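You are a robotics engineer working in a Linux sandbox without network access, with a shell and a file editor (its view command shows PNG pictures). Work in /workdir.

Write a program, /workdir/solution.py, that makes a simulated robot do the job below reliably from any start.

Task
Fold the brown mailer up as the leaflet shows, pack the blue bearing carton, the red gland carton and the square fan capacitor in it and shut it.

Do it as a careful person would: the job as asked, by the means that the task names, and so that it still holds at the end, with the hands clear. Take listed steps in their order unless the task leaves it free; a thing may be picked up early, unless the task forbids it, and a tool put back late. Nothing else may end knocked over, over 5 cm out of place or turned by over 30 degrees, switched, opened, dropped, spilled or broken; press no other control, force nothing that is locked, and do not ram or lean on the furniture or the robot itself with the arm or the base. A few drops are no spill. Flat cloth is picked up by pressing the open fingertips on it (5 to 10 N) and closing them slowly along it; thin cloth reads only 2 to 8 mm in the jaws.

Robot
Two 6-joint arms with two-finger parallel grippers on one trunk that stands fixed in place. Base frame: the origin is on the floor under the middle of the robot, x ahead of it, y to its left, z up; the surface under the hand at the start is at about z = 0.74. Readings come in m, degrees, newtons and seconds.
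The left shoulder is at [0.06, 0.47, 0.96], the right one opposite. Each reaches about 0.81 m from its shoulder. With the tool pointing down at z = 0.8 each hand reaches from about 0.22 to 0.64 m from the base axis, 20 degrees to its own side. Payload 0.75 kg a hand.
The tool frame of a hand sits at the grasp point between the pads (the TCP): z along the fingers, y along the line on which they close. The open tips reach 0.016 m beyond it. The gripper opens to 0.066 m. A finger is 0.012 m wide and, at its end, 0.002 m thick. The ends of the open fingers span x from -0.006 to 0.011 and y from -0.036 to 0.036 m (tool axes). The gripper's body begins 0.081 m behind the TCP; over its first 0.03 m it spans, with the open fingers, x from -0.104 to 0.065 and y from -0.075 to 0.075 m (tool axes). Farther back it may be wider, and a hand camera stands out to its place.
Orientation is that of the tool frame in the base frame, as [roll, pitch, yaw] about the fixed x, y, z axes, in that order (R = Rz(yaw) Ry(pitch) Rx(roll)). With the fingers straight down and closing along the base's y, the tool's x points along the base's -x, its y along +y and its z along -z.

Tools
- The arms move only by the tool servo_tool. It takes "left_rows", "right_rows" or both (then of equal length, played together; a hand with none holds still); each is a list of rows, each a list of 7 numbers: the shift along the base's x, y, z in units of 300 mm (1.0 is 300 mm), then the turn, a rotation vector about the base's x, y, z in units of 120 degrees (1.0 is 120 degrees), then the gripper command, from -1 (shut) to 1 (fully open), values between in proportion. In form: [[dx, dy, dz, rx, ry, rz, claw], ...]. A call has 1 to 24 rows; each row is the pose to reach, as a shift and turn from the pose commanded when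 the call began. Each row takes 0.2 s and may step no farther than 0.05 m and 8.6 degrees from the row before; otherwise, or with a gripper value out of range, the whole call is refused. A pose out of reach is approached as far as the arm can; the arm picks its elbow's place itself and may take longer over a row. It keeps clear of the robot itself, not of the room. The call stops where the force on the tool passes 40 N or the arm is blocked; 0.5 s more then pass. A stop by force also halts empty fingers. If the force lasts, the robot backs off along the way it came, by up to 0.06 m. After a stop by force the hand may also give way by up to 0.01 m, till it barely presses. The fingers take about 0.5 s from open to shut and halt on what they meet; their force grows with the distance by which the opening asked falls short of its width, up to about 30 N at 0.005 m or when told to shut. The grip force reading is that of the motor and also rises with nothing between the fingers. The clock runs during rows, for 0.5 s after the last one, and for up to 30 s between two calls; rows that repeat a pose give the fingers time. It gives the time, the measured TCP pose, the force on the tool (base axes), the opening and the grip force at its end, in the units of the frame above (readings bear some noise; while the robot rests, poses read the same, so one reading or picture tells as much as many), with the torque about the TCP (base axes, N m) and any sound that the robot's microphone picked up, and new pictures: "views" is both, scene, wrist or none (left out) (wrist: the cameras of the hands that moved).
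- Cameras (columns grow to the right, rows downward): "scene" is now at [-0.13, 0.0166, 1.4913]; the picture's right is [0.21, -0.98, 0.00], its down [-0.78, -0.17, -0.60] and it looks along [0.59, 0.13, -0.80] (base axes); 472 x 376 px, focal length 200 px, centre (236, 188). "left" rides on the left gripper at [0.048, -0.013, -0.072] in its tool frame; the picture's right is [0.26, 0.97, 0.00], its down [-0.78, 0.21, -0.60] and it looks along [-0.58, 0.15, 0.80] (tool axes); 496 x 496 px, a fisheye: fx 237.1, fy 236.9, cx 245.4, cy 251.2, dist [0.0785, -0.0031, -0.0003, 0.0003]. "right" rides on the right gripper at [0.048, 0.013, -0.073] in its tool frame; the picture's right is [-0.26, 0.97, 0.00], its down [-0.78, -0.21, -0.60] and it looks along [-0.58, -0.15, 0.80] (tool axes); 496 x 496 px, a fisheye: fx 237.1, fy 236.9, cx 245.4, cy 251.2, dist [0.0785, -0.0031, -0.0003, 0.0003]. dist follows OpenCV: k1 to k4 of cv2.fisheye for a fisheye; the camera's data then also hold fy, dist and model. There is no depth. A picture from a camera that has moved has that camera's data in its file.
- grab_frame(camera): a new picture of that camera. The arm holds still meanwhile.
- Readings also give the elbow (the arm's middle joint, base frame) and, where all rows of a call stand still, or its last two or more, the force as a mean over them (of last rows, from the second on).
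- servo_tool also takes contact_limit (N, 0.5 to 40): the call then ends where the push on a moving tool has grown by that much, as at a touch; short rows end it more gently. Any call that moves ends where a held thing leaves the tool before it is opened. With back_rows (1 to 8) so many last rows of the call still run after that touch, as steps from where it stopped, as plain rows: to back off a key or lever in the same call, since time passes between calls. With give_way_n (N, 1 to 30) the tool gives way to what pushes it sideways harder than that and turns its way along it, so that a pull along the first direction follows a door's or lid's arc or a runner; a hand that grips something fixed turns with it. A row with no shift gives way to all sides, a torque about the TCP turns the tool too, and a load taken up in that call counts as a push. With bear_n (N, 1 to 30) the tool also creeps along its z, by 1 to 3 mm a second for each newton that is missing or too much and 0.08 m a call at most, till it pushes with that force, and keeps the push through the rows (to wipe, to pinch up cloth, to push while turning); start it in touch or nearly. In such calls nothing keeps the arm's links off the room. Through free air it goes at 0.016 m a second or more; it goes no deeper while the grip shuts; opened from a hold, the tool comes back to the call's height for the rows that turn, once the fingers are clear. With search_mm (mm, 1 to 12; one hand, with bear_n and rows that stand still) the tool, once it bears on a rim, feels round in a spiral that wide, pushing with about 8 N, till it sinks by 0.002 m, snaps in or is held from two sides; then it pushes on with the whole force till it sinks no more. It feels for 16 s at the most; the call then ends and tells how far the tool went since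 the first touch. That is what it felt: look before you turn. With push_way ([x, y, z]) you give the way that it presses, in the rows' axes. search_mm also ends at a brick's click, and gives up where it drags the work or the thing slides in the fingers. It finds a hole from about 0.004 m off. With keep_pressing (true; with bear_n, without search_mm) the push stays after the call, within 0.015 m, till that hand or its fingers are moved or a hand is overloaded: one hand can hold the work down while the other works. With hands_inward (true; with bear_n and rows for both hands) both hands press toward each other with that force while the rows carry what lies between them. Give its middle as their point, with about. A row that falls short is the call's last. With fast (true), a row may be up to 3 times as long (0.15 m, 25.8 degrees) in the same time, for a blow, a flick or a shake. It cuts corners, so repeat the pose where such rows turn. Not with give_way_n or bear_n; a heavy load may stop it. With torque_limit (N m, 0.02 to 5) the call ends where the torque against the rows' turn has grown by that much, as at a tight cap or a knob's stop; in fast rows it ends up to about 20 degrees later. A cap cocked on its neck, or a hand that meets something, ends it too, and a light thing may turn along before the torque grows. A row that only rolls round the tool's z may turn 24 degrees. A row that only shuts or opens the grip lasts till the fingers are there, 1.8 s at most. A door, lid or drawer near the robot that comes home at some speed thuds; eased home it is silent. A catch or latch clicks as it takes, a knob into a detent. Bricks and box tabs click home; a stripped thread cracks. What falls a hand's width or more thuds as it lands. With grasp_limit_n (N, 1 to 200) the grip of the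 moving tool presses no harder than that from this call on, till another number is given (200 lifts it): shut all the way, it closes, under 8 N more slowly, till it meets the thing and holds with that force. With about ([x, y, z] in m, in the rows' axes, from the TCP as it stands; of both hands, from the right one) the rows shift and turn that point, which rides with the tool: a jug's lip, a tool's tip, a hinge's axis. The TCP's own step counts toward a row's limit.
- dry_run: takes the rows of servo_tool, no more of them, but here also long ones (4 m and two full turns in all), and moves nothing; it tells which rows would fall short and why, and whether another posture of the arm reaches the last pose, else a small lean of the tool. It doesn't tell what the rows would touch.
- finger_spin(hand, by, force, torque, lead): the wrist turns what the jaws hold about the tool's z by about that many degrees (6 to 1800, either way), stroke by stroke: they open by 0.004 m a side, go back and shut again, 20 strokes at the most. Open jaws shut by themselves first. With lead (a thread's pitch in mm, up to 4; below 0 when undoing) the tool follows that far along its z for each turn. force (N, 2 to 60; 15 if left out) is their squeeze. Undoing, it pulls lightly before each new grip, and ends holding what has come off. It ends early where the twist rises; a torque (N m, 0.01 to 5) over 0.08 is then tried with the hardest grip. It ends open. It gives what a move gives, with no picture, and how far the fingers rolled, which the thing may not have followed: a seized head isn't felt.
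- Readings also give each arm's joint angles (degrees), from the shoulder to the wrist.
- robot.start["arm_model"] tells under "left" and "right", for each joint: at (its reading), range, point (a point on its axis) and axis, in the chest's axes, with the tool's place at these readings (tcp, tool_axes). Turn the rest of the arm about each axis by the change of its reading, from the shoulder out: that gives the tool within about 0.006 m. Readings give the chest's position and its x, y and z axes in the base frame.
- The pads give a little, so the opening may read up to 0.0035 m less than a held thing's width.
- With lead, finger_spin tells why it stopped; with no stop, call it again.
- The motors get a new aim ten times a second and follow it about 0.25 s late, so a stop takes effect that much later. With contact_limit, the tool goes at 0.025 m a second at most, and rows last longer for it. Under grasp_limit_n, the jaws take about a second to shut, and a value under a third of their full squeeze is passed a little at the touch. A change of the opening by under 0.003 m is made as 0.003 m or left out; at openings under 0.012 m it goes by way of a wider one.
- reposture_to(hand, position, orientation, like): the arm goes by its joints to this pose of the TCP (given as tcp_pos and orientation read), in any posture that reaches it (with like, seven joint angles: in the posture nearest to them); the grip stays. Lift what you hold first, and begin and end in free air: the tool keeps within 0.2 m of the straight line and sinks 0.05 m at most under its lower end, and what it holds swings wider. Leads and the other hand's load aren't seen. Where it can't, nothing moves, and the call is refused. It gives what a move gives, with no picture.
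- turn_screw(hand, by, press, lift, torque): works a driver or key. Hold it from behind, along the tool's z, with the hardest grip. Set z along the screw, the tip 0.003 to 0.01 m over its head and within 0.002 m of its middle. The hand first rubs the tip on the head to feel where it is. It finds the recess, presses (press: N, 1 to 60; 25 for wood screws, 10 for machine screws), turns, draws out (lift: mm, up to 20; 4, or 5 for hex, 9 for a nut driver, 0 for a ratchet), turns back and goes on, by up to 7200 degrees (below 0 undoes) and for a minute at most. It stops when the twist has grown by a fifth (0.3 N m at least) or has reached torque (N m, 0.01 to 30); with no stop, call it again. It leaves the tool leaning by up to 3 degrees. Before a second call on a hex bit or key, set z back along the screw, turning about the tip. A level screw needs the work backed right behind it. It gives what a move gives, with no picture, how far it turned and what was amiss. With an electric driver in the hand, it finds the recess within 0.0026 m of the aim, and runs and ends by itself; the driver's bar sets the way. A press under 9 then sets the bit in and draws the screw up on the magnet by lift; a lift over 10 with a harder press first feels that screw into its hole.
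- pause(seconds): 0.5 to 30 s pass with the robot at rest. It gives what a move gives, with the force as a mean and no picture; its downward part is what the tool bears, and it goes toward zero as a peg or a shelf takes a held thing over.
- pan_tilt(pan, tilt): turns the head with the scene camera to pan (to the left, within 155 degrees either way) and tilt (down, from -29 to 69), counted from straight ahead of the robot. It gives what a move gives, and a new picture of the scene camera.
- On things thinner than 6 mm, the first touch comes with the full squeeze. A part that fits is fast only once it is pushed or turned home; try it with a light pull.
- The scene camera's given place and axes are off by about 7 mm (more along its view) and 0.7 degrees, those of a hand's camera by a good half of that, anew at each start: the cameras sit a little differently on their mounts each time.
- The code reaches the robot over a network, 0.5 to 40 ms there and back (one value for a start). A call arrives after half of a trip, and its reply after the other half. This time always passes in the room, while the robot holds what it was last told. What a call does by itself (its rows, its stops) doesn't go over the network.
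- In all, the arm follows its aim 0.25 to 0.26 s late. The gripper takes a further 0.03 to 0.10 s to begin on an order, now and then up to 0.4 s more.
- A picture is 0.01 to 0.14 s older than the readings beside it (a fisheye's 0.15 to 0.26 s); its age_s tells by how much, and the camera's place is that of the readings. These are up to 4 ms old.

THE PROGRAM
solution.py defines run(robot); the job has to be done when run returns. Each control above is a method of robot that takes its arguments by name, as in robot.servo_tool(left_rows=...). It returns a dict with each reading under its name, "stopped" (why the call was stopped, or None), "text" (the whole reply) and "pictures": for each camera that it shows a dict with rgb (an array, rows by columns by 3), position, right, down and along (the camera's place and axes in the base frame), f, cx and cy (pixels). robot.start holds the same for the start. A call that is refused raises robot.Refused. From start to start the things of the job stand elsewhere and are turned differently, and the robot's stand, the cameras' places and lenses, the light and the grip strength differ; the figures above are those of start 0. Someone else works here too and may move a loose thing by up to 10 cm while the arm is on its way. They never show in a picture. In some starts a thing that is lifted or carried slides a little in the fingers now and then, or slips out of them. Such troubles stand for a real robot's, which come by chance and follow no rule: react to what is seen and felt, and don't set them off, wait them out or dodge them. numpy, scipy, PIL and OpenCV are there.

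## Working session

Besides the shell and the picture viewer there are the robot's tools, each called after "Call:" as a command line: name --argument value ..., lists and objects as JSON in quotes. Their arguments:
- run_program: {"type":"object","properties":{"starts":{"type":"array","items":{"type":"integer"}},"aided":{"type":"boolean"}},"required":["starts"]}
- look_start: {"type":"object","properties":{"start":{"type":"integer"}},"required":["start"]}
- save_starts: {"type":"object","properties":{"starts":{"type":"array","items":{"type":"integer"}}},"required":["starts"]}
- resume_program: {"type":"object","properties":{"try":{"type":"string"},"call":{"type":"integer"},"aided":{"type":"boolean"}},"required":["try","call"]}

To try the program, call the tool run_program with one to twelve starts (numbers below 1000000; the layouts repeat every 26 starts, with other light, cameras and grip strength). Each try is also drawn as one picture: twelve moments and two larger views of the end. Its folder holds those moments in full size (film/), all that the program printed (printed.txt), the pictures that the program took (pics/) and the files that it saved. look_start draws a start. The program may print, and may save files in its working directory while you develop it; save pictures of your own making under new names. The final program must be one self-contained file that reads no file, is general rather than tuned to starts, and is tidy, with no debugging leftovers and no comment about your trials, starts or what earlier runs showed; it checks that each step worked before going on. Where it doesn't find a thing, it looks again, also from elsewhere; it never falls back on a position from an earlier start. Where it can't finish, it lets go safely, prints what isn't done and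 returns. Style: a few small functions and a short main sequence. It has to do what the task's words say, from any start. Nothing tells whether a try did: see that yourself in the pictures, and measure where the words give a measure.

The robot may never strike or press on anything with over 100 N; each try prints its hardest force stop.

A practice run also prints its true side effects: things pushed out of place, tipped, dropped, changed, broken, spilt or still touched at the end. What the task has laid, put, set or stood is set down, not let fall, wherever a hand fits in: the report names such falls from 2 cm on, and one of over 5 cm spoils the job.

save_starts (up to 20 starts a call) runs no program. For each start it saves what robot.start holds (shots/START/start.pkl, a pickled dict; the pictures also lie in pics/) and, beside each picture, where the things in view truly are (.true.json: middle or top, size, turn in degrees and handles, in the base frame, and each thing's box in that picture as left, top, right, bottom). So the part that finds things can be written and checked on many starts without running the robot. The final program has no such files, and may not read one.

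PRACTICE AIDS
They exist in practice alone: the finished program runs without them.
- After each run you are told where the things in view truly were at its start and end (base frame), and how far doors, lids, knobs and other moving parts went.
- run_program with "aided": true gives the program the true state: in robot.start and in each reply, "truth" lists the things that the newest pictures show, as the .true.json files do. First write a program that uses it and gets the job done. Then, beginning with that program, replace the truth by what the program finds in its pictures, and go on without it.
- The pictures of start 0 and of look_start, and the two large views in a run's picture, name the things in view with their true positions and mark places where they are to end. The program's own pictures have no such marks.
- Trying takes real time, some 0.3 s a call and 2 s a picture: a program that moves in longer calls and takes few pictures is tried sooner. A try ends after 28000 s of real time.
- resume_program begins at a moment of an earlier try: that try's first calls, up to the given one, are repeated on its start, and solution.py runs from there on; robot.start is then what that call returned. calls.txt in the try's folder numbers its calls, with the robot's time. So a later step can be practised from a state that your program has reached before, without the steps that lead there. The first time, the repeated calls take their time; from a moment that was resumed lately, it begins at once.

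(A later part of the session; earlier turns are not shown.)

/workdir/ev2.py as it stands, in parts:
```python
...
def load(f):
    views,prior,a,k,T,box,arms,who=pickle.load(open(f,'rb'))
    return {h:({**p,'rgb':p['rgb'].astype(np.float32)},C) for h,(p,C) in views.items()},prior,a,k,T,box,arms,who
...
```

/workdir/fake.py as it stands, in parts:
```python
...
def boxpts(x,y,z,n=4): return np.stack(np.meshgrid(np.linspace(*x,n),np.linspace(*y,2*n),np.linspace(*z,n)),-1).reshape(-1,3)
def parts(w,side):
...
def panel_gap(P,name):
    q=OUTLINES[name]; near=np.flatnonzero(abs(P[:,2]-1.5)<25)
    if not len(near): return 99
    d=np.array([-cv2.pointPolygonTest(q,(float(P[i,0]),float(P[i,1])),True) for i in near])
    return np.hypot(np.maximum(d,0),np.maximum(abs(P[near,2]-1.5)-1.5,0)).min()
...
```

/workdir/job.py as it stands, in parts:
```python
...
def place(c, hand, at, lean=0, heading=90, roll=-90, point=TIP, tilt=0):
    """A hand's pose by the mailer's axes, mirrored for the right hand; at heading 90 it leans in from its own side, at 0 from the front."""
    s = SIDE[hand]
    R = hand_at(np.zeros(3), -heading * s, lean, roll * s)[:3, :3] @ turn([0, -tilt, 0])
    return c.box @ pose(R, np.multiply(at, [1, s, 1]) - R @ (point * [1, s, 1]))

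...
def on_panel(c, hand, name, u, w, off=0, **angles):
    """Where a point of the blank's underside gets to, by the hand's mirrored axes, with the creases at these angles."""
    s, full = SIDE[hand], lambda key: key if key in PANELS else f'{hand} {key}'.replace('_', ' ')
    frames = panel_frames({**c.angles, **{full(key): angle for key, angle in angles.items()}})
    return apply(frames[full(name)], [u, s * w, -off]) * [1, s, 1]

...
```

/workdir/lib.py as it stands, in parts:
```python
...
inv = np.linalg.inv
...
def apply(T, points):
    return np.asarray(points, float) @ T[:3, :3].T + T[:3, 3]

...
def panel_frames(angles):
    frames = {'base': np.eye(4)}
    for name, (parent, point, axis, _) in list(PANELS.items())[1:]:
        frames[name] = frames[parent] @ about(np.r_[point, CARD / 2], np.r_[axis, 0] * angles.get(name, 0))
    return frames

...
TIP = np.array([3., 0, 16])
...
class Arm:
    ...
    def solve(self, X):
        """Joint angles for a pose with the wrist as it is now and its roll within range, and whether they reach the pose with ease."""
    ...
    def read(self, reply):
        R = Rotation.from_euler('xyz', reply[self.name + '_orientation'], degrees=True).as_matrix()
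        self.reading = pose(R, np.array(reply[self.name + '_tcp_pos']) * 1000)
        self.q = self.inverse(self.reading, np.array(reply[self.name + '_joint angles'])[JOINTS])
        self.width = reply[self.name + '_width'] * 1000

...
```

```bash
cd /workdir; W=200 ./lg 061_start13 'MARK s5' | head -40; for s in 4 10 11 12 14; do W=230 ./lg 061_start$s 'MARK s13' | grep -e '^in' -e pressed -e '^end' -e '==' -e '^lid'; done
```

```text
== runs/061_start13/log.txt
MARK s5 call 383 t 528.3
look l r n 587 moved 2.5 [398.   -0.6  -0.2] err [ 3.  -1.6 -0.2] back=68/? LfrontE=-32/-22.9 RfrontE=-32/-23.7
pinch 2.3
look l r n 403 moved 1.7 [397.2  -2.1  -0.3] err [ 2.2 -2.1 -0.3] LfrontE=-32/-22.9 RfrontE=-32/-23.7
   F 555.8 l[-8. 33. 15.]
swept L [73.  82.8 45.7] 0.0 R [  70.  -101.3   44. ] 2.9 ([0.4, -0.019, 0.742], 1.0, 0) RbackE=-2.9 LbackE=54.9 Lwing=34.7 Rwing=3.0 back=82.1 lid=-4.5 Linner=17.0
pinch L [-54.6  62.4  26.2] 7.0 R [ 56.6 -87.5  44.1] 2.2 ([0.393, -0.004, 0.741], 0.0, 0) LfrontE=172.0 RbackE=-2.3 front=92.2 back=87.9 LbackE=25.2
look l r n 346 moved 4.2 [395.4  -5.6  -0.1] err [ 2.4 -1.6 -0.1] LbackE=26/? RbackE=-8/-2.3 RfrontE=-32/-23.9
ears L [-57.5 206.6 132.3] 50.2 R [ 57.9 -84.   44.1] 2.2 ([0.393, -0.004, 0.741], 0.0, 0) RbackE=-2.3 back=87.8 Rinner=15.9 RfrontE=-23.9 Linner=17.0 front=88.9 Lwing=13.4
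swept L [43.2 56.3 36.1] 0.0 R [ 57.7 -84.   44.1] 2.2 ([0.392, -0.004, 0.741], 1.0, 0) LbackE=170.0 RbackE=-2.3 back=87.4 LfrontE=88.6 Lwing=13.4
look l r n 334 moved 1.6 [394.4  -5.7   0.4] err [ 2.4 -1.7 -0.6] /? RbackE=-8/-2.3 RfrontE=-32/-24.0
ears L [-56.7 201.5 133.1] 0.0 R [ 58.  -84.2  44.1] 2.2 ([0.392, -0.004, 0.741], 1.0, 0) RbackE=-2.3 back=87.5 Rinner=15.9 RfrontE=-24.0 Linner=17.0 Lwing=13.4 front=88.9
near L [-11.4 115.3  60.1] 45.7 R [ 59.  -85.5  43.6] 2.2 ([0.391, -0.007, 0.742], 2.0, 0) Ltop=-2.1 RbackE=-2.3 Linner=-9.1 Louter=90.4 Lwing=71.4 back=86.9
   F 616.7 l[-12.  26.  19.]
   !! 619.6 [' 5 (left hand): the force on the tool passed its limit at 41 N (the readings are from after the stop); the commanded pose is now the mea']
   !! 622.8 [' 6 (left hand): the force on the tool passed its limit at 40 N (the readings are from after the stop); the commanded pose is now the mea']
   F 626.6 l[-8. 10. 32.]
   F 628.3 l[-7.  9. 31.]
pinch 0.0
shut L [-0.5 81.9 68.4] 0.0 R [ 68.8 -96.   43.1] 3.6 ([0.389, -0.027, 0.741], 9.0, 0) Ltop=27.2 Linner=-1.6 RbackE=3.9 Louter=87.2 Lwing=129.1 Rwing=4.7 back=84.8
   F 629.5 l[-10.  16.  30.]
   F 630.9 l[-10.  16.  33.]
rock9 L [-0.7 84.8 67.4] 0.0 R [ 64.8 -91.7  43.3] 3.2 ([0.386, -0.021, 0.741], 8.0, 0) Ltop=17.9 Linner=-2.8 RbackE=2.2 Louter=90.4 Lwing=116.2 Rwing=4.0 back=83.9
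rock-7 L [-0.1 87.  67.9] 0.0 R [ 62.5 -89.5  43.2] 3.1 ([0.385, -0.018, 0.741], 7.0, 0) Ltop=32.2 Louter=90.5 LbackE=91.1 Lwing=147.1 Rwing=2.3 LfrontE=91.0 back=84.3
rock9 L [ 0.  87.5 67.6] 0.0 R [ 62.5 -89.6  43.2] 3.1 ([0.385, -0.018, 0.741], 7.0, 0) Ltop=18.5 Linner=-2.8 Louter=90.8 LbackE=95.2 Lwing=120.0 Rwing=2.7 LfrontE=102.2 back=84.3
rock-7 L [ 0.3 87.2 68.2] 0.0 R [ 61.7 -89.3  43.4] 2.9 ([0.385, -0.017, 0.741], 6.0, 0) Ltop=32.7 Louter=90.8 LbackE=95.5 Lwing=147.8 LfrontE=102.4 back=84.4
rock9 L [ 0.1 87.5 67.7] 0.0 R [ 61.7 -89.4  43.4] 2.9 ([0.385, -0.017, 0.741], 6.0, 0) Ltop=21.7 Linner=-3.7 Louter=91.0 LbackE=97.6 Lwing=126.4 Rwing=2.4 LfrontE=108.4 back=84.3
rock-7 L [ 0.3 87.3 68.2] 0.0 R [ 61.2 -89.   43.4] 2.9 ([0.384, -0.017, 0.741], 6.0, 0) Ltop=35.1 Linner=-2.9 Louter=90.8 LbackE=95.3 Lwing=147.6 LfrontE=102.1 back=84.3
rock9 L [ 0.1 88.2 67.8] 0.0 R [ 61.3 -89.2  43.4] 2.9 ([0.385, -0.017, 0.741], 6.0, 0) Ltop=19.8 Linner=-4.0 Louter=91.0 LbackE=97.6 Lwing=121.6 Rwing=2.2 LfrontE=108.8 back=84.2
rock-7 L [ 0.5 87.6 68.4] 0.0 R [ 61.  -89.1  43.2] 2.9 ([0.385, -0.016, 0.741], 6.0, 0) Ltop=34.8 Linner=-2.5 Louter=90.8 LbackE=94.8 Lwing=148.0 LfrontE=100.6 back=84.4
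   F 657.8 l[-2.  7. 27.]
   !! 662.6 [' 6 (left hand): the force on the tool passed its limit at 40 N (the readings are from after the stop); the commanded pose is now the mea']
   !! 665.7 [' 5 (left hand): the force on the tool passed its limit at 40 N (the readings are from after the stop); the commanded pose is now the mea']
   F 669.7 l[-8. 21. 20.]
pinch 0.0
shut L [-0.7 94.1 48.8] 0.0 R [ 63.7 -91.7  43.2] 2.9 ([0.387, -0.02, 0.741], 6.0, 0) Ltop=26.2 Louter=90.8 LbackE=96.3 Linner=3.9 LfrontE=100.5 Lwing=146.5 back=84.8
   F 672.6 l[-7. 19. 21.]
   F 674.0 l[-7. 19. 24.]
rock9 L [-1.6 98.5 45.4] 0.0 R [ 59.9 -87.8  43.2] 2.5 ([0.386, -0.014, 0.742], 5.0, 0) Ltop=18.2 Louter=89.7 RbackE=-1.8 Linner=2.2 LfrontE=91.1 Lwing=126.0 back=85.1
== runs/061_start4/log.txt
in L [62.5 21.8 45.6] 0.0 R [-23.1  20.8  82.1] 44.9 ([0.423, 0.007, 0.741], -2.0, 0) tuck=123.0 lid=63.5 back=91.2 front=89.7 Lwing=88.4 Ltop=89.9 Louter=89.6 Rinner=88.6 Linner=89.4 Rwing=88.4 Rtop=90.8 Router=89.6
pressed L [62.3 20.8 47.5] 0.0 R [-39.2  21.6  72.1] 61.5 ([0.42, 0.005, 0.741], -2.0, 0) back=91.2 lid=86.5 tuck=93.0 front=89.3 Ltop=89.9 Lwing=88.9 Linner=89.5 Louter=89.6 Rwing=88.9 Rtop=90.7 Rinner=88.6 Router=89.6
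lid 90
end L [-49.2 205.4 135.9] 0.0 R [ -54.7 -193.1  136.3] 61.5 Rtop=90.7 Ltop=89.9 Router=89.6 Rwing=88.9 Louter=89.6 Lwing=88.9 lid=86.5 tuck=93.0 front=89.3 back=91.2
== runs/061_start10/log.txt
in L [63.  21.7 42.7] 0.0 R [-23.2  19.9  80.8] 44.8 ([0.417, 0.01, 0.741], -2.0, 0) tuck=120.4 back=91.2 lid=65.9 front=89.6 Lwing=88.5 Ltop=93.6 Louter=89.6 Rinner=94.5 Linner=85.7 Rtop=84.9 Router=89.6
pressed L [63.2 21.2 44.6] 0.0 R [-40.3  19.3  66.5] 61.4 ([0.417, 0.009, 0.741], -2.0, 0) back=91.0 lid=91.4 tuck=88.3 front=89.3 Ltop=93.5 Lwing=89.0 Linner=85.8 Louter=89.6 Rtop=84.9 Rinner=94.4 Router=89.6
lid 90
end L [-52.5 205.4 134. ] 0.0 R [ -60.8 -193.6  136.5] 61.8 Rtop=84.9 Ltop=93.5 Router=89.6 Louter=89.6 Rwing=89.0 Rinner=94.4 Lwing=89.0 Linner=85.8 lid=91.4 front=89.3
== runs/061_start11/log.txt
in L [62.2 21.1 42.7] 0.0 R [-23.9  20.9  81.4] 44.9 ([0.418, 0.004, 0.741], -2.0, 0) tuck=124.9 lid=64.0 back=91.2 Lwing=88.4 front=89.7 Ltop=90.9 Louter=89.6 Rinner=86.0 Linner=88.5 Rwing=88.4 Rtop=93.3 Router=89.6
pressed L [62.5 20.4 44.8] 0.0 R [-39.9  20.2  67.9] 61.6 ([0.415, 0.004, 0.741], -2.0, 0) back=91.1 lid=90.2 tuck=89.5 front=89.2 Ltop=90.8 Lwing=89.0 Linner=88.5 Louter=89.6 Rwing=89.0 Rtop=93.3 Rinner=86.1 Router=89.6
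lid 90
end L [-46.1 202.7 131.9] 0.0 R [ -56.5 -197.4  135.5] 62.0 Ltop=90.8 Rtop=93.3 Louter=89.6 Router=89.6 Lwing=89.0 Rwing=89.0 Linner=88.5 Rinner=86.1 lid=90.2 tuck=89.4 front=89.2
== runs/061_start12/log.txt
in L [63.1 20.8 44.9] 0.0 R [-23.9  20.5  81.6] 44.8 ([0.419, 0.014, 0.741], -1.0, 0) tuck=119.2 back=91.2 lid=64.6 front=89.7 Lwing=88.5 Ltop=92.5 Louter=89.6 Rinner=86.3 Linner=86.8 Rtop=93.1 Router=89.6
pressed L [63.1 20.1 46.8] 0.0 R [-40.4  19.2  68.5] 61.6 ([0.418, 0.013, 0.741], -1.0, 0) back=91.1 lid=89.3 tuck=90.4 front=89.2 Ltop=92.4 Lwing=89.0 Linner=86.9 Louter=89.6 Rtop=92.9 Rinner=86.4 Router=89.6
lid 90
end L [-49.7 201.2 135.9] 0.0 R [ -61.8 -196.8  138. ] 61.9 Ltop=92.4 Rtop=92.9 Louter=89.6 Lwing=89.0 Router=89.6 Linner=86.9 Rwing=89.0 Rinner=86.4 lid=89.3 tuck=90.3 front=89.2
== runs/061_start14/log.txt
in L [61.9 22.2 46.2] 0.0 R [-22.1  20.   81.2] 44.6 ([0.417, 0.008, 0.741], -3.0, 0) tuck=123.4 lid=63.6 back=91.2 front=89.7 Lwing=88.4 Ltop=86.4 Louter=89.6 Rwing=88.4 Rinner=86.5 Linner=92.9 Rtop=92.9 Router=89.6
pressed L [61.8 21.5 48. ] 0.0 R [-40.7  20.7  73. ] 61.9 ([0.413, 0.007, 0.741], -3.0, 0) back=91.2 lid=85.0 tuck=94.4 front=89.4 Ltop=86.4 Lwing=88.9 Linner=92.9 Louter=89.6 Rwing=88.9 Rtop=92.8 Rinner=86.5 Router=89.6
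lid 90
end L [-50.  204.7 134.5] 0.0 R [ -57.6 -196.5  137.5] 62.3 Rtop=92.8 Ltop=86.4 Rwing=88.9 Router=89.6 Lwing=88.9 Louter=89.6 lid=85.0 tuck=94.3 front=89.4
```

View /workdir/runs/061_start14/film.png

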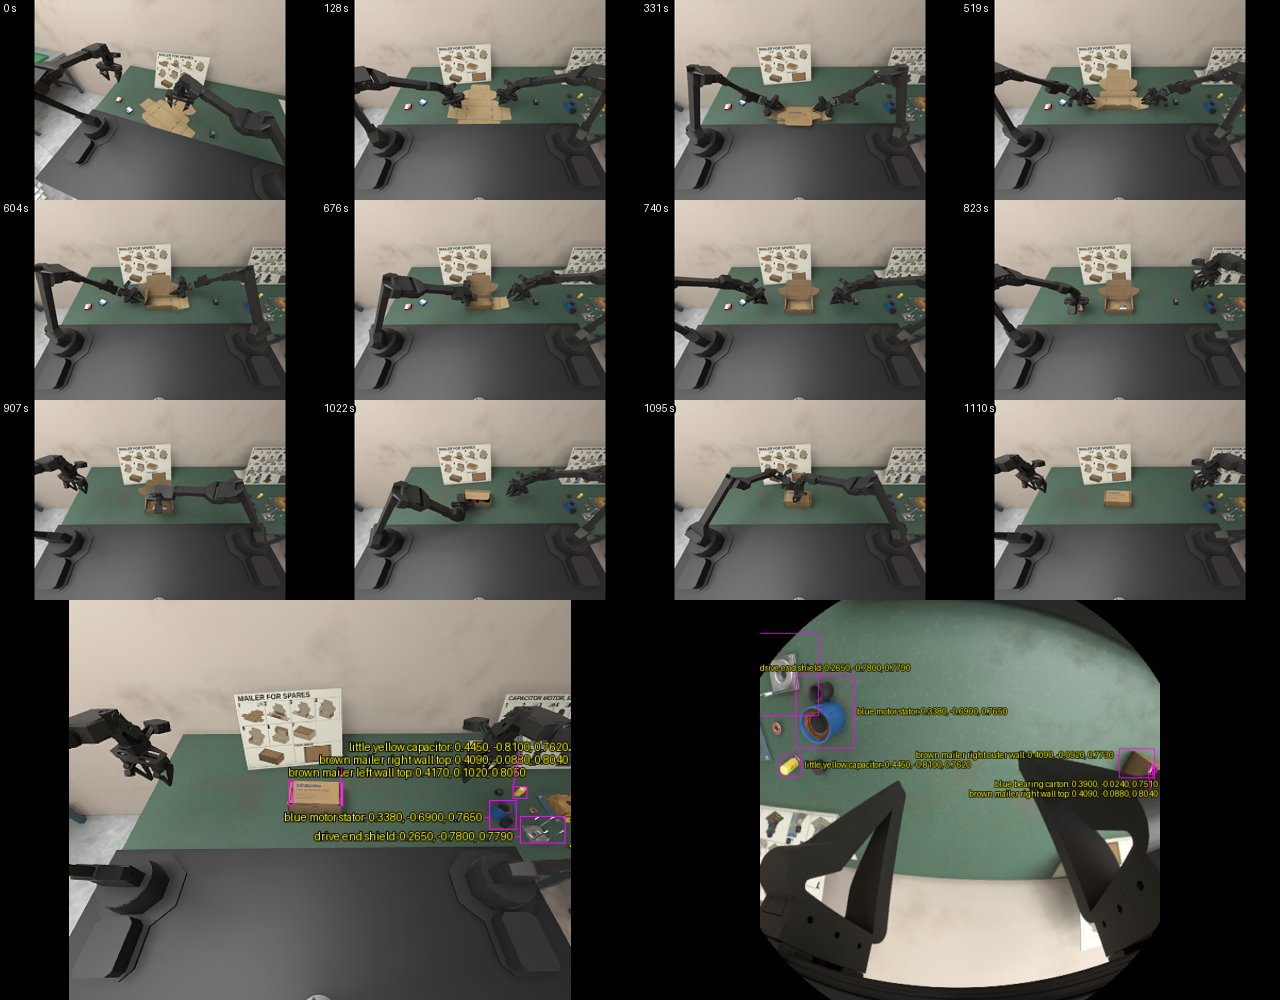

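```bash
cd /workdir && cat > clr.py <<'E'
import pickle,numpy as np,lib,dev,job,fake
from job import *
key,n,c=pickle.load(open('runs/061_start13/ck_s5.pkl','rb'))
c.angles['back']=88; hand='left'
def dense(w,side):
    P=fake.parts(w,side)
    P['rail']=fake.boxpts((-38,30),(-76,76),(-103,-72),12)
    return P
def gap(X,names,angles):
    F=panel_frames(angles); out={}
    for k,P in dense(0,1).items():
        for nme in names:
            out[k+'/'+nme]=fake.panel_gap(apply(inv(c.box@F[nme])@X,P),nme)
    k=min(out,key=out.get); low=min(apply(X,P)[:,2].min() for kk,P in dense(0,1).items() if kk!='finger')-TABLE
    return f'{out[k]:.0f} {k.split("/")[0][:4]}/{k.split()[-1][-5:]} low{low:.0f}'
import sys
def show(lean,tilt,h=90,out=40):
    print('lean',lean,'tilt',tilt,'h',h,'out',out)
    for bend in (-28,-10,10,25,40,50,60,70,85,100,130,165):
        X=place(c,hand,on_panel(c,hand,'back ear',h,95+out,4,back_ear=bend),np.interp(bend,*lean),tilt=np.interp(bend,*tilt))
        q,e=c.arms[hand].solve(X)
        print('  ',bend,gap(X,['left wing','lid'],c.angles),'|',gap(X,['left inner','left outer','left front ear','front'],c.angles),round(q[4]))
show(([0,100],[54,54]),([0,100,160],[2,8,18]))
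show(([0,60,100],[60,60,54]),([-28,0,40,100,160],[2,4,14,16,18]),94,42)
E
python3 clr.py; grep -h swept runs/0{58,61}*/log.txt | cut -c1-170 | sed 's/([^)]*)//' | awk '{print}' | head -30
```

```text
lean ([0, 100], [54, 54]) tilt ([0, 100, 160], [2, 8, 18]) h 90 out 40
   -28 13 rail/wing low24 | 15 rail/inner low24 49
   -10 19 rail/wing low24 | 20 rail/inner low24 48
   10 21 rail/wing low24 | 22 rail/inner low24 47
   25 20 rail/wing low25 | 20 rail/inner low25 46
   40 16 rail/wing low25 | 16 rail/inner low25 45
   50 13 rail/wing low25 | 13 rail/inner low25 44
   60 9 rail/wing low25 | 8 rail/inner low25 43
   70 8 rail/wing low24 | 4 rail/inner low24 42
   85 12 rail/wing low24 | 7 rail/inner low24 41
   100 14 rail/wing low24 | 9 rail/inner low24 39
   130 15 rail/wing low22 | 14 rail/inner low22 35
   165 3 d405/wing low18 | 15 rail/outer low18 31
lean ([0, 60, 100], [60, 60, 54]) tilt ([-28, 0, 40, 100, 160], [2, 4, 14, 16, 18]) h 94 out 42
   -28 26 rail/wing low16 | 12 rail/inner low16 53
   -10 32 rail/wing low16 | 16 rail/inner low16 52
   10 35 rail/wing low15 | 16 rail/inner low15 50
   25 36 rail/wing low15 | 12 rail/inner low15 48
   40 35 rail/wing low13 | 6 rail/inner low13 47
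   50 33 rail/wing low13 | 2 rail/inner low13 47
   60 31 rail/wing low13 | 0 rail/inner low13 46
   70 28 rail/wing low16 | 0 rail/inner low16 44
   85 54 d405/wing low20 | 5 rail/inner low20 40
   100 41 d405/wing low24 | 11 rail/inner low24 36
   130 21 d405/wing low24 | 17 fish/ear low24 33
   165 1 d405/wing low22 | 19 fish/ear low22 31
swept L [42.2 56.6 34.4] 0.0 R [ 57.3 -83.   47.3] 1.9 box= LbackE=169.7 RbackE=-5.2 back=87.7 front=88.9
swept L [-10.5  95.2  38.5] 9.2 R [ 42.4 -62.3  33. ] 0.0 box= Ltop=81.3 RbackE=167.3 Linner=99.1 Louter=90.4 LfrontE=90.0 LbackE=90.0 bac
swept L [42.3 58.3 34.3] 0.0 R [ 57.7 -85.4  47. ] 2.0 box= LbackE=169.0 RbackE=-5.4 back=87.6 LfrontE=-24.7
swept L [40.9 58.4 36.9] 0.0 R [ 57.8 -84.6  46.2] 1.9 box= LbackE=165.2 RbackE=-5.8 Rwing=1.2 back=87.3 LfrontE=-24.6
swept L [43.3 58.5 35.9] 0.0 R [ 57.2 -84.9  46.1] 2.1 box= LbackE=169.5 RbackE=-7.2 back=87.8 Lwing=1.2 LfrontE=-23.0
swept L [-9.4 95.  39.6] 9.4 R [ 42.6 -55.1  38.3] 0.0 box= Ltop=80.2 RbackE=172.0 Linner=100.1 Louter=90.4 LfrontE=90.0 LbackE=90.0 back=
swept L [41.1 58.1 36.3] 0.0 R [ 57.3 -82.7  47.6] 1.9 box= LbackE=167.9 RbackE=-4.6 back=87.8 LfrontE=-24.3
swept L [-9.2 95.2 40. ] 9.3 R [ 41.3 -58.1  34.7] 0.0 box= Ltop=80.5 RbackE=167.0 Linner=99.8 Louter=90.4 LfrontE=90.0 LbackE=90.0 back=8
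swept L [42.2 56.7 36.6] 0.0 R [ 59.  -85.   46.6] 1.9 box= LbackE=167.2 RbackE=-5.6 back=87.6 Lwing=1.2 LfrontE=-24.3
swept L [-11.3  95.3  39.2] 9.4 R [ 43.9 -60.2  33.9] 0.0 box= RbackE=170.0 Ltop=83.1 Linner=97.3 Louter=90.4 LfrontE=90.0 LbackE=90.0 bac
swept L [42.8 57.8 35.5] 0.0 R [ 57.3 -83.3  47.7] 1.9 box= LbackE=170.6 RbackE=-5.1 back=87.7 LfrontE=-24.1
swept L [-8.6 95.3 39.8] 9.2 R [ 43.4 -56.8  35.8] 0.0 box= Ltop=80.6 RbackE=170.6 Linner=99.8 Louter=90.4 LfrontE=90.0 LbackE=90.0 back=8
swept L [43.5 57.4 36.5] 0.0 R [ 57.2 -84.5  46.1] 2.3 box= LbackE=171.3 RbackE=-3.4 back=87.2 Lwing=1.2 LfrontE=-24.3
swept L [-9.8 95.3 37.5] 9.4 R [ 42.9 -57.   35.8] 0.0 box= Ltop=80.4 RbackE=168.8 Linner=99.9 Louter=90.4 LfrontE=90.0 LbackE=90.0 back=
swept L [42.2 58.4 35.3] 0.0 R [ 56.9 -84.   46. ] 1.8 box= LbackE=168.3 RbackE=-4.4 Rwing=1.2 back=87.5 LfrontE=-24.3
swept L [-11.5  95.   36.2] 9.5 R [ 42.9 -58.7  35.3] 0.0 box= RbackE=167.8 Ltop=86.8 Linner=93.7 Louter=90.4 LfrontE=90.0 LbackE=90.0 back=8
swept L [73.  82.8 45.7] 0.0 R [  70.  -101.3   44. ] 2.9 box= RbackE=-2.9 LbackE=54.9 Lwing=34.7 Rwing=3.0 back=82.1 lid=-4.5 Linner=17.0
swept L [43.2 56.3 36.1] 0.0 R [ 57.7 -84.   44.1] 2.2 box= LbackE=170.0 RbackE=-2.3 Rwing=1.3 back=87.4 LfrontE=88.6 Lwing=13.4
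swept L [42.9 57.8 38.1] 0.0 R [ 59.  -85.8  47.8] 1.8 box= LbackE=167.5 RbackE=-5.3 back=87.6 Lwing=1.1 LfrontE=-24.5
swept L [-13.2  95.   37.8] 9.4 R [ 43.8 -56.3  36.9] 0.0 box= Ltop=80.3 RbackE=170.1 Linner=100.1 Louter=90.4 LfrontE=90.0 LbackE=90.0 back=8
swept L [43.3 57.5 38.2] 0.0 R [ 59.8 -88.   45. ] 2.0 box= LbackE=167.5 RbackE=-5.2 back=87.4 Lwing=1.2 LfrontE=-23.6
swept L [-14.8  94.7  29.6] 9.5 R [ 41.9 -56.4  37.2] 0.0 box= RbackE=170.1 Linner=97.6 Louter=90.4 LfrontE=90.0 Ltop=82.8 LbackE=90.0 bac
```

```bash
cd /workdir && ls runs/061_start13/*.pkl | xargs -n1 basename | tr '\n' ' ' | cut -c1-1500; echo; sed -n 384,412p runs/061_start13/calls.txt | paste - - - -; cat show.py; W=220 ./lg 061_start13 'MARK s3' 'MARK s5' | grep -e over -e free -e look | tail -14
```

```text
ck_s1.pkl ck_s2.pkl ck_s3.pkl ck_s4.pkl ck_s5.pkl look_001.pkl look_002.pkl look_003.pkl look_004.pkl look_005.pkl look_006.pkl look_007.pkl look_008.pkl look_009.pkl look_010.pkl look_011.pkl look_012.pkl look_013.pkl look_014.pkl look_015.pkl look_016.pkl look_017.pkl look_018.pkl look_019.pkl look_020.pkl look_021.pkl look_022.pkl look_023.pkl look_024.pkl look_025.pkl look_026.pkl look_027.pkl look_028.pkl look_029.pkl snap_001_over.pkl snap_002_free.pkl snap_003_over.pkl snap_004_free.pkl snap_005_over.pkl snap_006_free.pkl snap_007_swept.pkl snap_008_pinch.pkl snap_009_ears.pkl snap_010_swept.pkl snap_011_ears.pkl snap_012_near.pkl snap_013_shut.pkl snap_014_rock9.pkl snap_015_rock-7.pkl snap_016_rock9.pkl snap_017_rock-7.pkl snap_018_rock9.pkl snap_019_rock-7.pkl snap_020_rock9.pkl snap_021_rock-7.pkl snap_022_shut.pkl snap_023_rock9.pkl snap_024_rock-7.pkl snap_025_rock9.pkl snap_026_rock-7.pkl snap_027_rock9.pkl snap_028_rock-7.pkl snap_029_rock9.pkl snap_030_rock-7.pkl snap_031_shut.pkl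 snap_032_rock9.pkl snap_033_rock-7.pkl snap_034_rock9.pkl snap_035_rock-7.pkl snap_036_rock9.pkl snap_037_rock-7.pkl snap_038_rock9.pkl snap_039_rock-7.pkl 

384 528.3 s grab_frame	385 528.4 s grab_frame	386 528.4 s grab_frame	387 533.6 s servo_tool
388 534.7 s servo_tool	389 535.9 s servo_tool	390 538.2 s servo_tool	391 539.4 s servo_tool
392 540.5 s servo_tool	393 541.7 s servo_tool	394 543.8 s servo_tool	395 545.6 s servo_tool
396 545.6 s grab_frame	397 545.7 s grab_frame	398 545.7 s grab_frame	399 548.8 s servo_tool
400 550.1 s servo_tool	401 551.3 s servo_tool	402 552.4 s servo_tool	403 555.8 s servo_tool
404 555.9 s grab_frame	405 558.2 s servo_tool	406 563.2 s servo_tool	407 564.4 s servo_tool
408 565.5 s servo_tool	409 567.1 s servo_tool	410 568.2 s servo_tool	411 569.4 s servo_tool
412 570.5 s servo_tool			
import sys,glob,pickle,numpy as np,cv2
from PIL import Image
from lib import *
def wire(im,pic,cam,box,ang,k):
    F=panel_frames(ang)
    for n,q in OUTLINES.items():
        for a,b in zip(q,np.roll(q,-1,0)):
            Q=np.c_[np.linspace(a,b,8),np.full(8,1.5)]
            cv2.polylines(im,[(((project(pic,apply(inv(cam)@box@F[n],Q))+.5)*k-.5)*16).astype(np.int32)],False,(255,0,255),1,cv2.LINE_AA,4)
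def show(run,sel=None,cols=4,size=400,cams=None,out='v/a.png'):
    ims=[]
    for f in sorted(glob.glob(f'runs/{run}*/snap_*.pkl')):
        n=int(f.split('snap_')[1][:3])
        if sel and n not in sel: continue
        pics,box,arms,T,ang=pickle.load(open(f,'rb'))
        for cam,(pic,C) in pics.items():
            if cams and cam not in cams: continue
            im=np.clip(pic['rgb'],0,255).astype(np.uint8)
            if cam=='scene':
                x,y=project(pic,apply(inv(C)@box,[30,0,40])).astype(int); r=int(pic['f']*.3)
                im=cv2.copyMakeBorder(im,200,200,200,200,0)[y-r+200:y+r+200,x-r+200:x+r+200]
            else: im=im[::-1,::-1]
            im=cv2.resize(np.ascontiguousarray(im),(size,size),interpolation=cv2.INTER_CUBIC if im.shape[0]<size else cv2.INTER_AREA)
            cv2.putText(im,f.split('snap_')[1][:-4]+' '+cam[0],(2,12),0,.45,(255,255,0)); ims.append(im)
    ims+=[np.zeros_like(ims[0])]*(-len(ims)%cols)
    Image.fromarray(np.vstack([np.hstack(ims[i:i+cols]) for i in range(0,len(ims),cols)])).save(out)
if __name__=='__main__':
    a=sys.argv+[None]*5
    show(a[1],eval(a[2]) if a[2] else None,int(a[3] or 4),int(a[4] or 400),a[5])
look l r n 124 moved 3.0 [327.   -1.4  -2.3] err [ 3.   0.6 -0.3] 
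look l r n 404 moved 5.9 [385.3  -1.3  -0.7] err [ 2.3 -1.3 -0.7] 
look l n 133 moved 1.4 [385.7  -0.3  -0.9] err [ 2.7 -0.3 -0.9] 
look l n 325 moved 3.8 [386.8   2.   -0.1] err [ 3.8  1.  -0.1] LfrontE=18/14.5
look r n 109 moved 3.8 [385.8  -1.3  -0.3] err [ 2.8 -2.3 -0.3] 
look r n 297 moved 2.5 [387.2  -3.2  -0.4] err [ 3.2 -4.2 -0.4] LfrontE=18/14.4 RfrontE=19/14.0
look l r n 430 moved 3.9 [387.1   0.6  -0.3] err [ 3.1 -0.4 -0.3] LfrontE=14/14.4 RfrontE=14/14.0
over L [-22.2 101.   28. ] 2.5 R [ -23.4 -102.    25.6] 2.5 ([0.384, -0.001, 0.741], -1.0, 0) LfrontE=-37.0 RfrontE=-37.5 Linner=17.0 Rinner=15.9 RbackE=-5.5 LbackE=-5.7 front=149.4
look l r n 318 moved 8.7 [395.4  -1.4  -0.4] err [ 2.4 -1.4 -0.4] front=79/?
free L [-60.1 160.3  91.8] 25.9 R [ -60.3 -154.7   92.3] 25.9 ([0.393, 0.0, 0.741], 0.0, 0) RfrontE=-8.9 LfrontE=-8.9 Linner=17.0 Rinner=15.9 RbackE=-5.5 LbackE=-5.7
look l r n 359 moved 0.9 [394.7  -1.7  -0.4] err [ 1.7 -1.7 -0.4] front=79/?
over L [-14.4  96.9  19.9] 2.5 R [-14.6 -96.6  21.5] 2.5 ([0.393, 0.0, 0.741], 0.0, 0) LfrontE=-76.5 RfrontE=-76.3 RbackE=-5.5 LbackE=-5.8 Linner=17.0 Rinner=15.9 front=161.7
look l r n 247 moved 3.9 [396.6   1.3  -0.2] err [ 1.6  0.3 -0.2] LfrontE=-32/-22.9 RfrontE=-32/-23.7 front=90/?
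free L [-52.3 154.6  91.5] 25.9 R [ -52.1 -159.6   93.2] 26.1 ([0.395, 0.001, 0.741], 0.0, 0) LfrontE=-22.9 RfrontE=-23.7 Linner=17.0 Rinner=15.9 LbackE=-5.8 RbackE=-5.5 
```

```bash
cd /workdir && python3 show.py 061_start13 "[7,10]" 2 520 "" && python3 - <<'E'
import pickle,numpy as np,lib,dev
from lib import *
for run in ('061_start13','061_start14'):
  import glob
  for f in sorted(glob.glob(f'runs/{run}/snap_*swept.pkl'))[:2]:
    pics,box,arms,T,ang=pickle.load(open(f,'rb'))
    X=inv(box)@arms['left'][0]; print(f,apply(X,TIP),'z',X[:3,2]*100,'x',X[:3,0]*100,{k:round(v) for k,v in ang.items()})
E
```

```text
runs/061_start13/snap_007_swept.pkl [73.  82.8 45.7] z [ 37.4 -74.7 -54.9] x [-92.5 -33.8 -17.1] {'left inner': 16, 'right inner': 17, 'left back ear': -8, 'right back ear': -8, 'back': 86, 'left front ear': -32, 'right front ear': -32, 'front': 90}
runs/061_start13/snap_010_swept.pkl [43.2 56.3 36.1] z [ 30.4 -77.2 -55.7] x [-95.3 -24.9 -17.6] {'left inner': 16, 'right inner': 17, 'left back ear': 26, 'right back ear': -8, 'back': 86, 'left front ear': 86, 'right front ear': -32, 'front': 90}
runs/061_start14/snap_007_swept.pkl [42.9 57.8 38.1] z [ 30.9 -77.2 -55.6] x [-95.1 -24.9 -18.2] {'left inner': 20, 'right inner': 15, 'left back ear': -8, 'right back ear': -8, 'back': 86, 'left front ear': -32, 'right front ear': -32, 'front': 90}
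runs/061_start14/snap_014_swept.pkl [-13.2  95.   37.8] z [ 33.2  11.5 -93.6] x [-94.3   3.  -33. ] {'left inner': 90, 'right inner': 15, 'left back ear': 90, 'right back ear': -8, 'back': 86, 'left front ear': 90, 'right front ear': -32, 'front': 90, 'left outer': 90, 'left top': 90}
```

View /workdir/v/a.png

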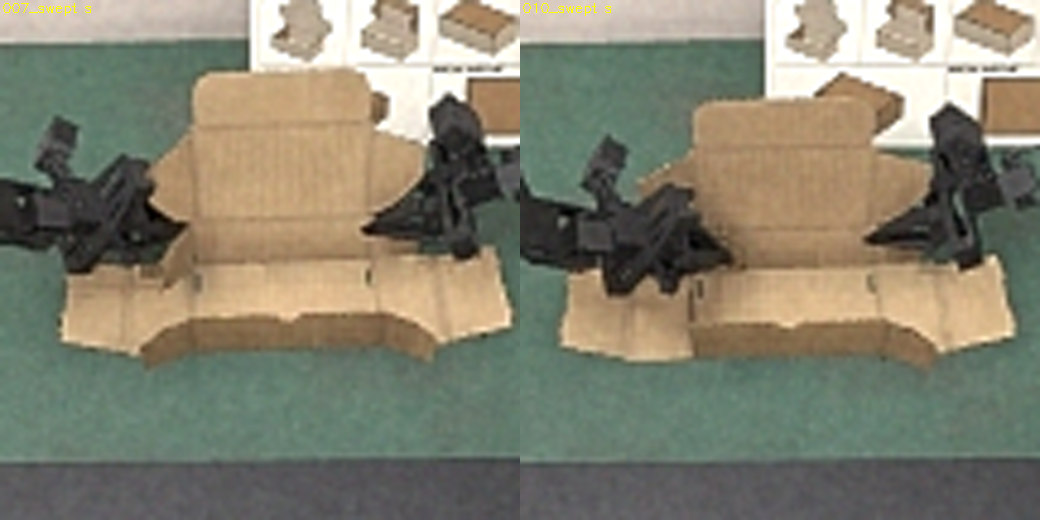

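```bash
cd /workdir && python3 - <<'E'
s=open('clr.py').read()
s=s[:s.index('show(([0,100]')]
s+='''show(([0,100],[55,55]),([-28,0,40,100,160],[2,4,13,16,18]),98,40)
show(([0,30,70],[57,57,53]),([-28,0,40,100,160],[2,5,15,18,20]),98,40)
'''
open('clr.py','w').write(s)
E
python3 clr.py; for r in 061_start14 061_start12 061_start11; do n=$(grep "MARK s5" runs/$r/log.txt | awk '{print $4}'); sed -n "$((n+10)),$((n+22))p" runs/$r/calls.txt | awk '{printf "%s %s | ", $2, substr($4,1,4)}'; echo; done
```

```text
lean ([0, 100], [55, 55]) tilt ([-28, 0, 40, 100, 160], [2, 4, 13, 16, 18]) h 98 out 40
   -28 16 rail/wing low30 | 18 rail/inner low30 49
   -10 22 rail/wing low30 | 23 rail/inner low30 48
   10 25 rail/wing low29 | 23 rail/inner low29 45
   25 26 rail/wing low28 | 19 rail/inner low28 43
   40 25 rail/wing low27 | 13 rail/inner low27 41
   50 24 rail/wing low27 | 10 rail/inner low27 40
   60 24 rail/wing low27 | 7 rail/inner low27 40
   70 24 rail/wing low27 | 8 rail/inner low27 39
   85 48 rail/wing low27 | 11 rail/inner low27 38
   100 42 d405/wing low26 | 13 rail/inner low26 37
   130 22 rail/wing low26 | 18 rail/inner low26 35
   165 5 rail/wing low24 | 22 rail/outer low24 32
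lean ([0, 30, 70], [57, 57, 53]) tilt ([-28, 0, 40, 100, 160], [2, 5, 15, 18, 20]) h 98 out 40
   -28 19 rail/wing low26 | 16 rail/inner low26 51
   -10 25 rail/wing low26 | 20 rail/inner low26 49
   10 28 rail/wing low25 | 19 rail/inner low25 46
   25 30 rail/wing low24 | 15 rail/inner low24 44
   40 28 rail/wing low24 | 10 rail/inner low24 41
   50 26 rail/wing low26 | 8 rail/inner low26 40
   60 26 rail/wing low28 | 8 rail/inner low28 38
   70 28 rail/wing low30 | 11 rail/inner low30 36
   85 50 d405/wing low29 | 13 rail/inner low29 35
   100 42 d405/wing low29 | 16 rail/inner low29 34
   130 22 d405/wing low28 | 18 fish/ear low28 31
   165 4 d405/wing low27 | 19 fish/ear low27 29
555.3 grab | 555.3 grab | 555.4 grab | 558.3 serv | 559.6 serv | 560.8 serv | 561.9 serv | 565.3 serv | 565.3 grab | 567.7 serv | 572.7 serv | 573.8 serv | 575.3 serv | 
610.5 serv | 610.6 grab | 610.6 grab | 610.7 grab | 613.6 serv | 615.0 serv | 616.1 serv | 619.5 serv | 619.5 grab | 621.9 serv | 626.9 serv | 628.0 serv | 629.2 serv | 
556.1 serv | 556.1 grab | 556.2 grab | 556.2 grab | 559.3 serv | 560.7 serv | 561.8 serv | 562.9 serv | 566.3 serv | 566.3 grab | 568.7 serv | 573.7 serv | 574.8 serv | 
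```

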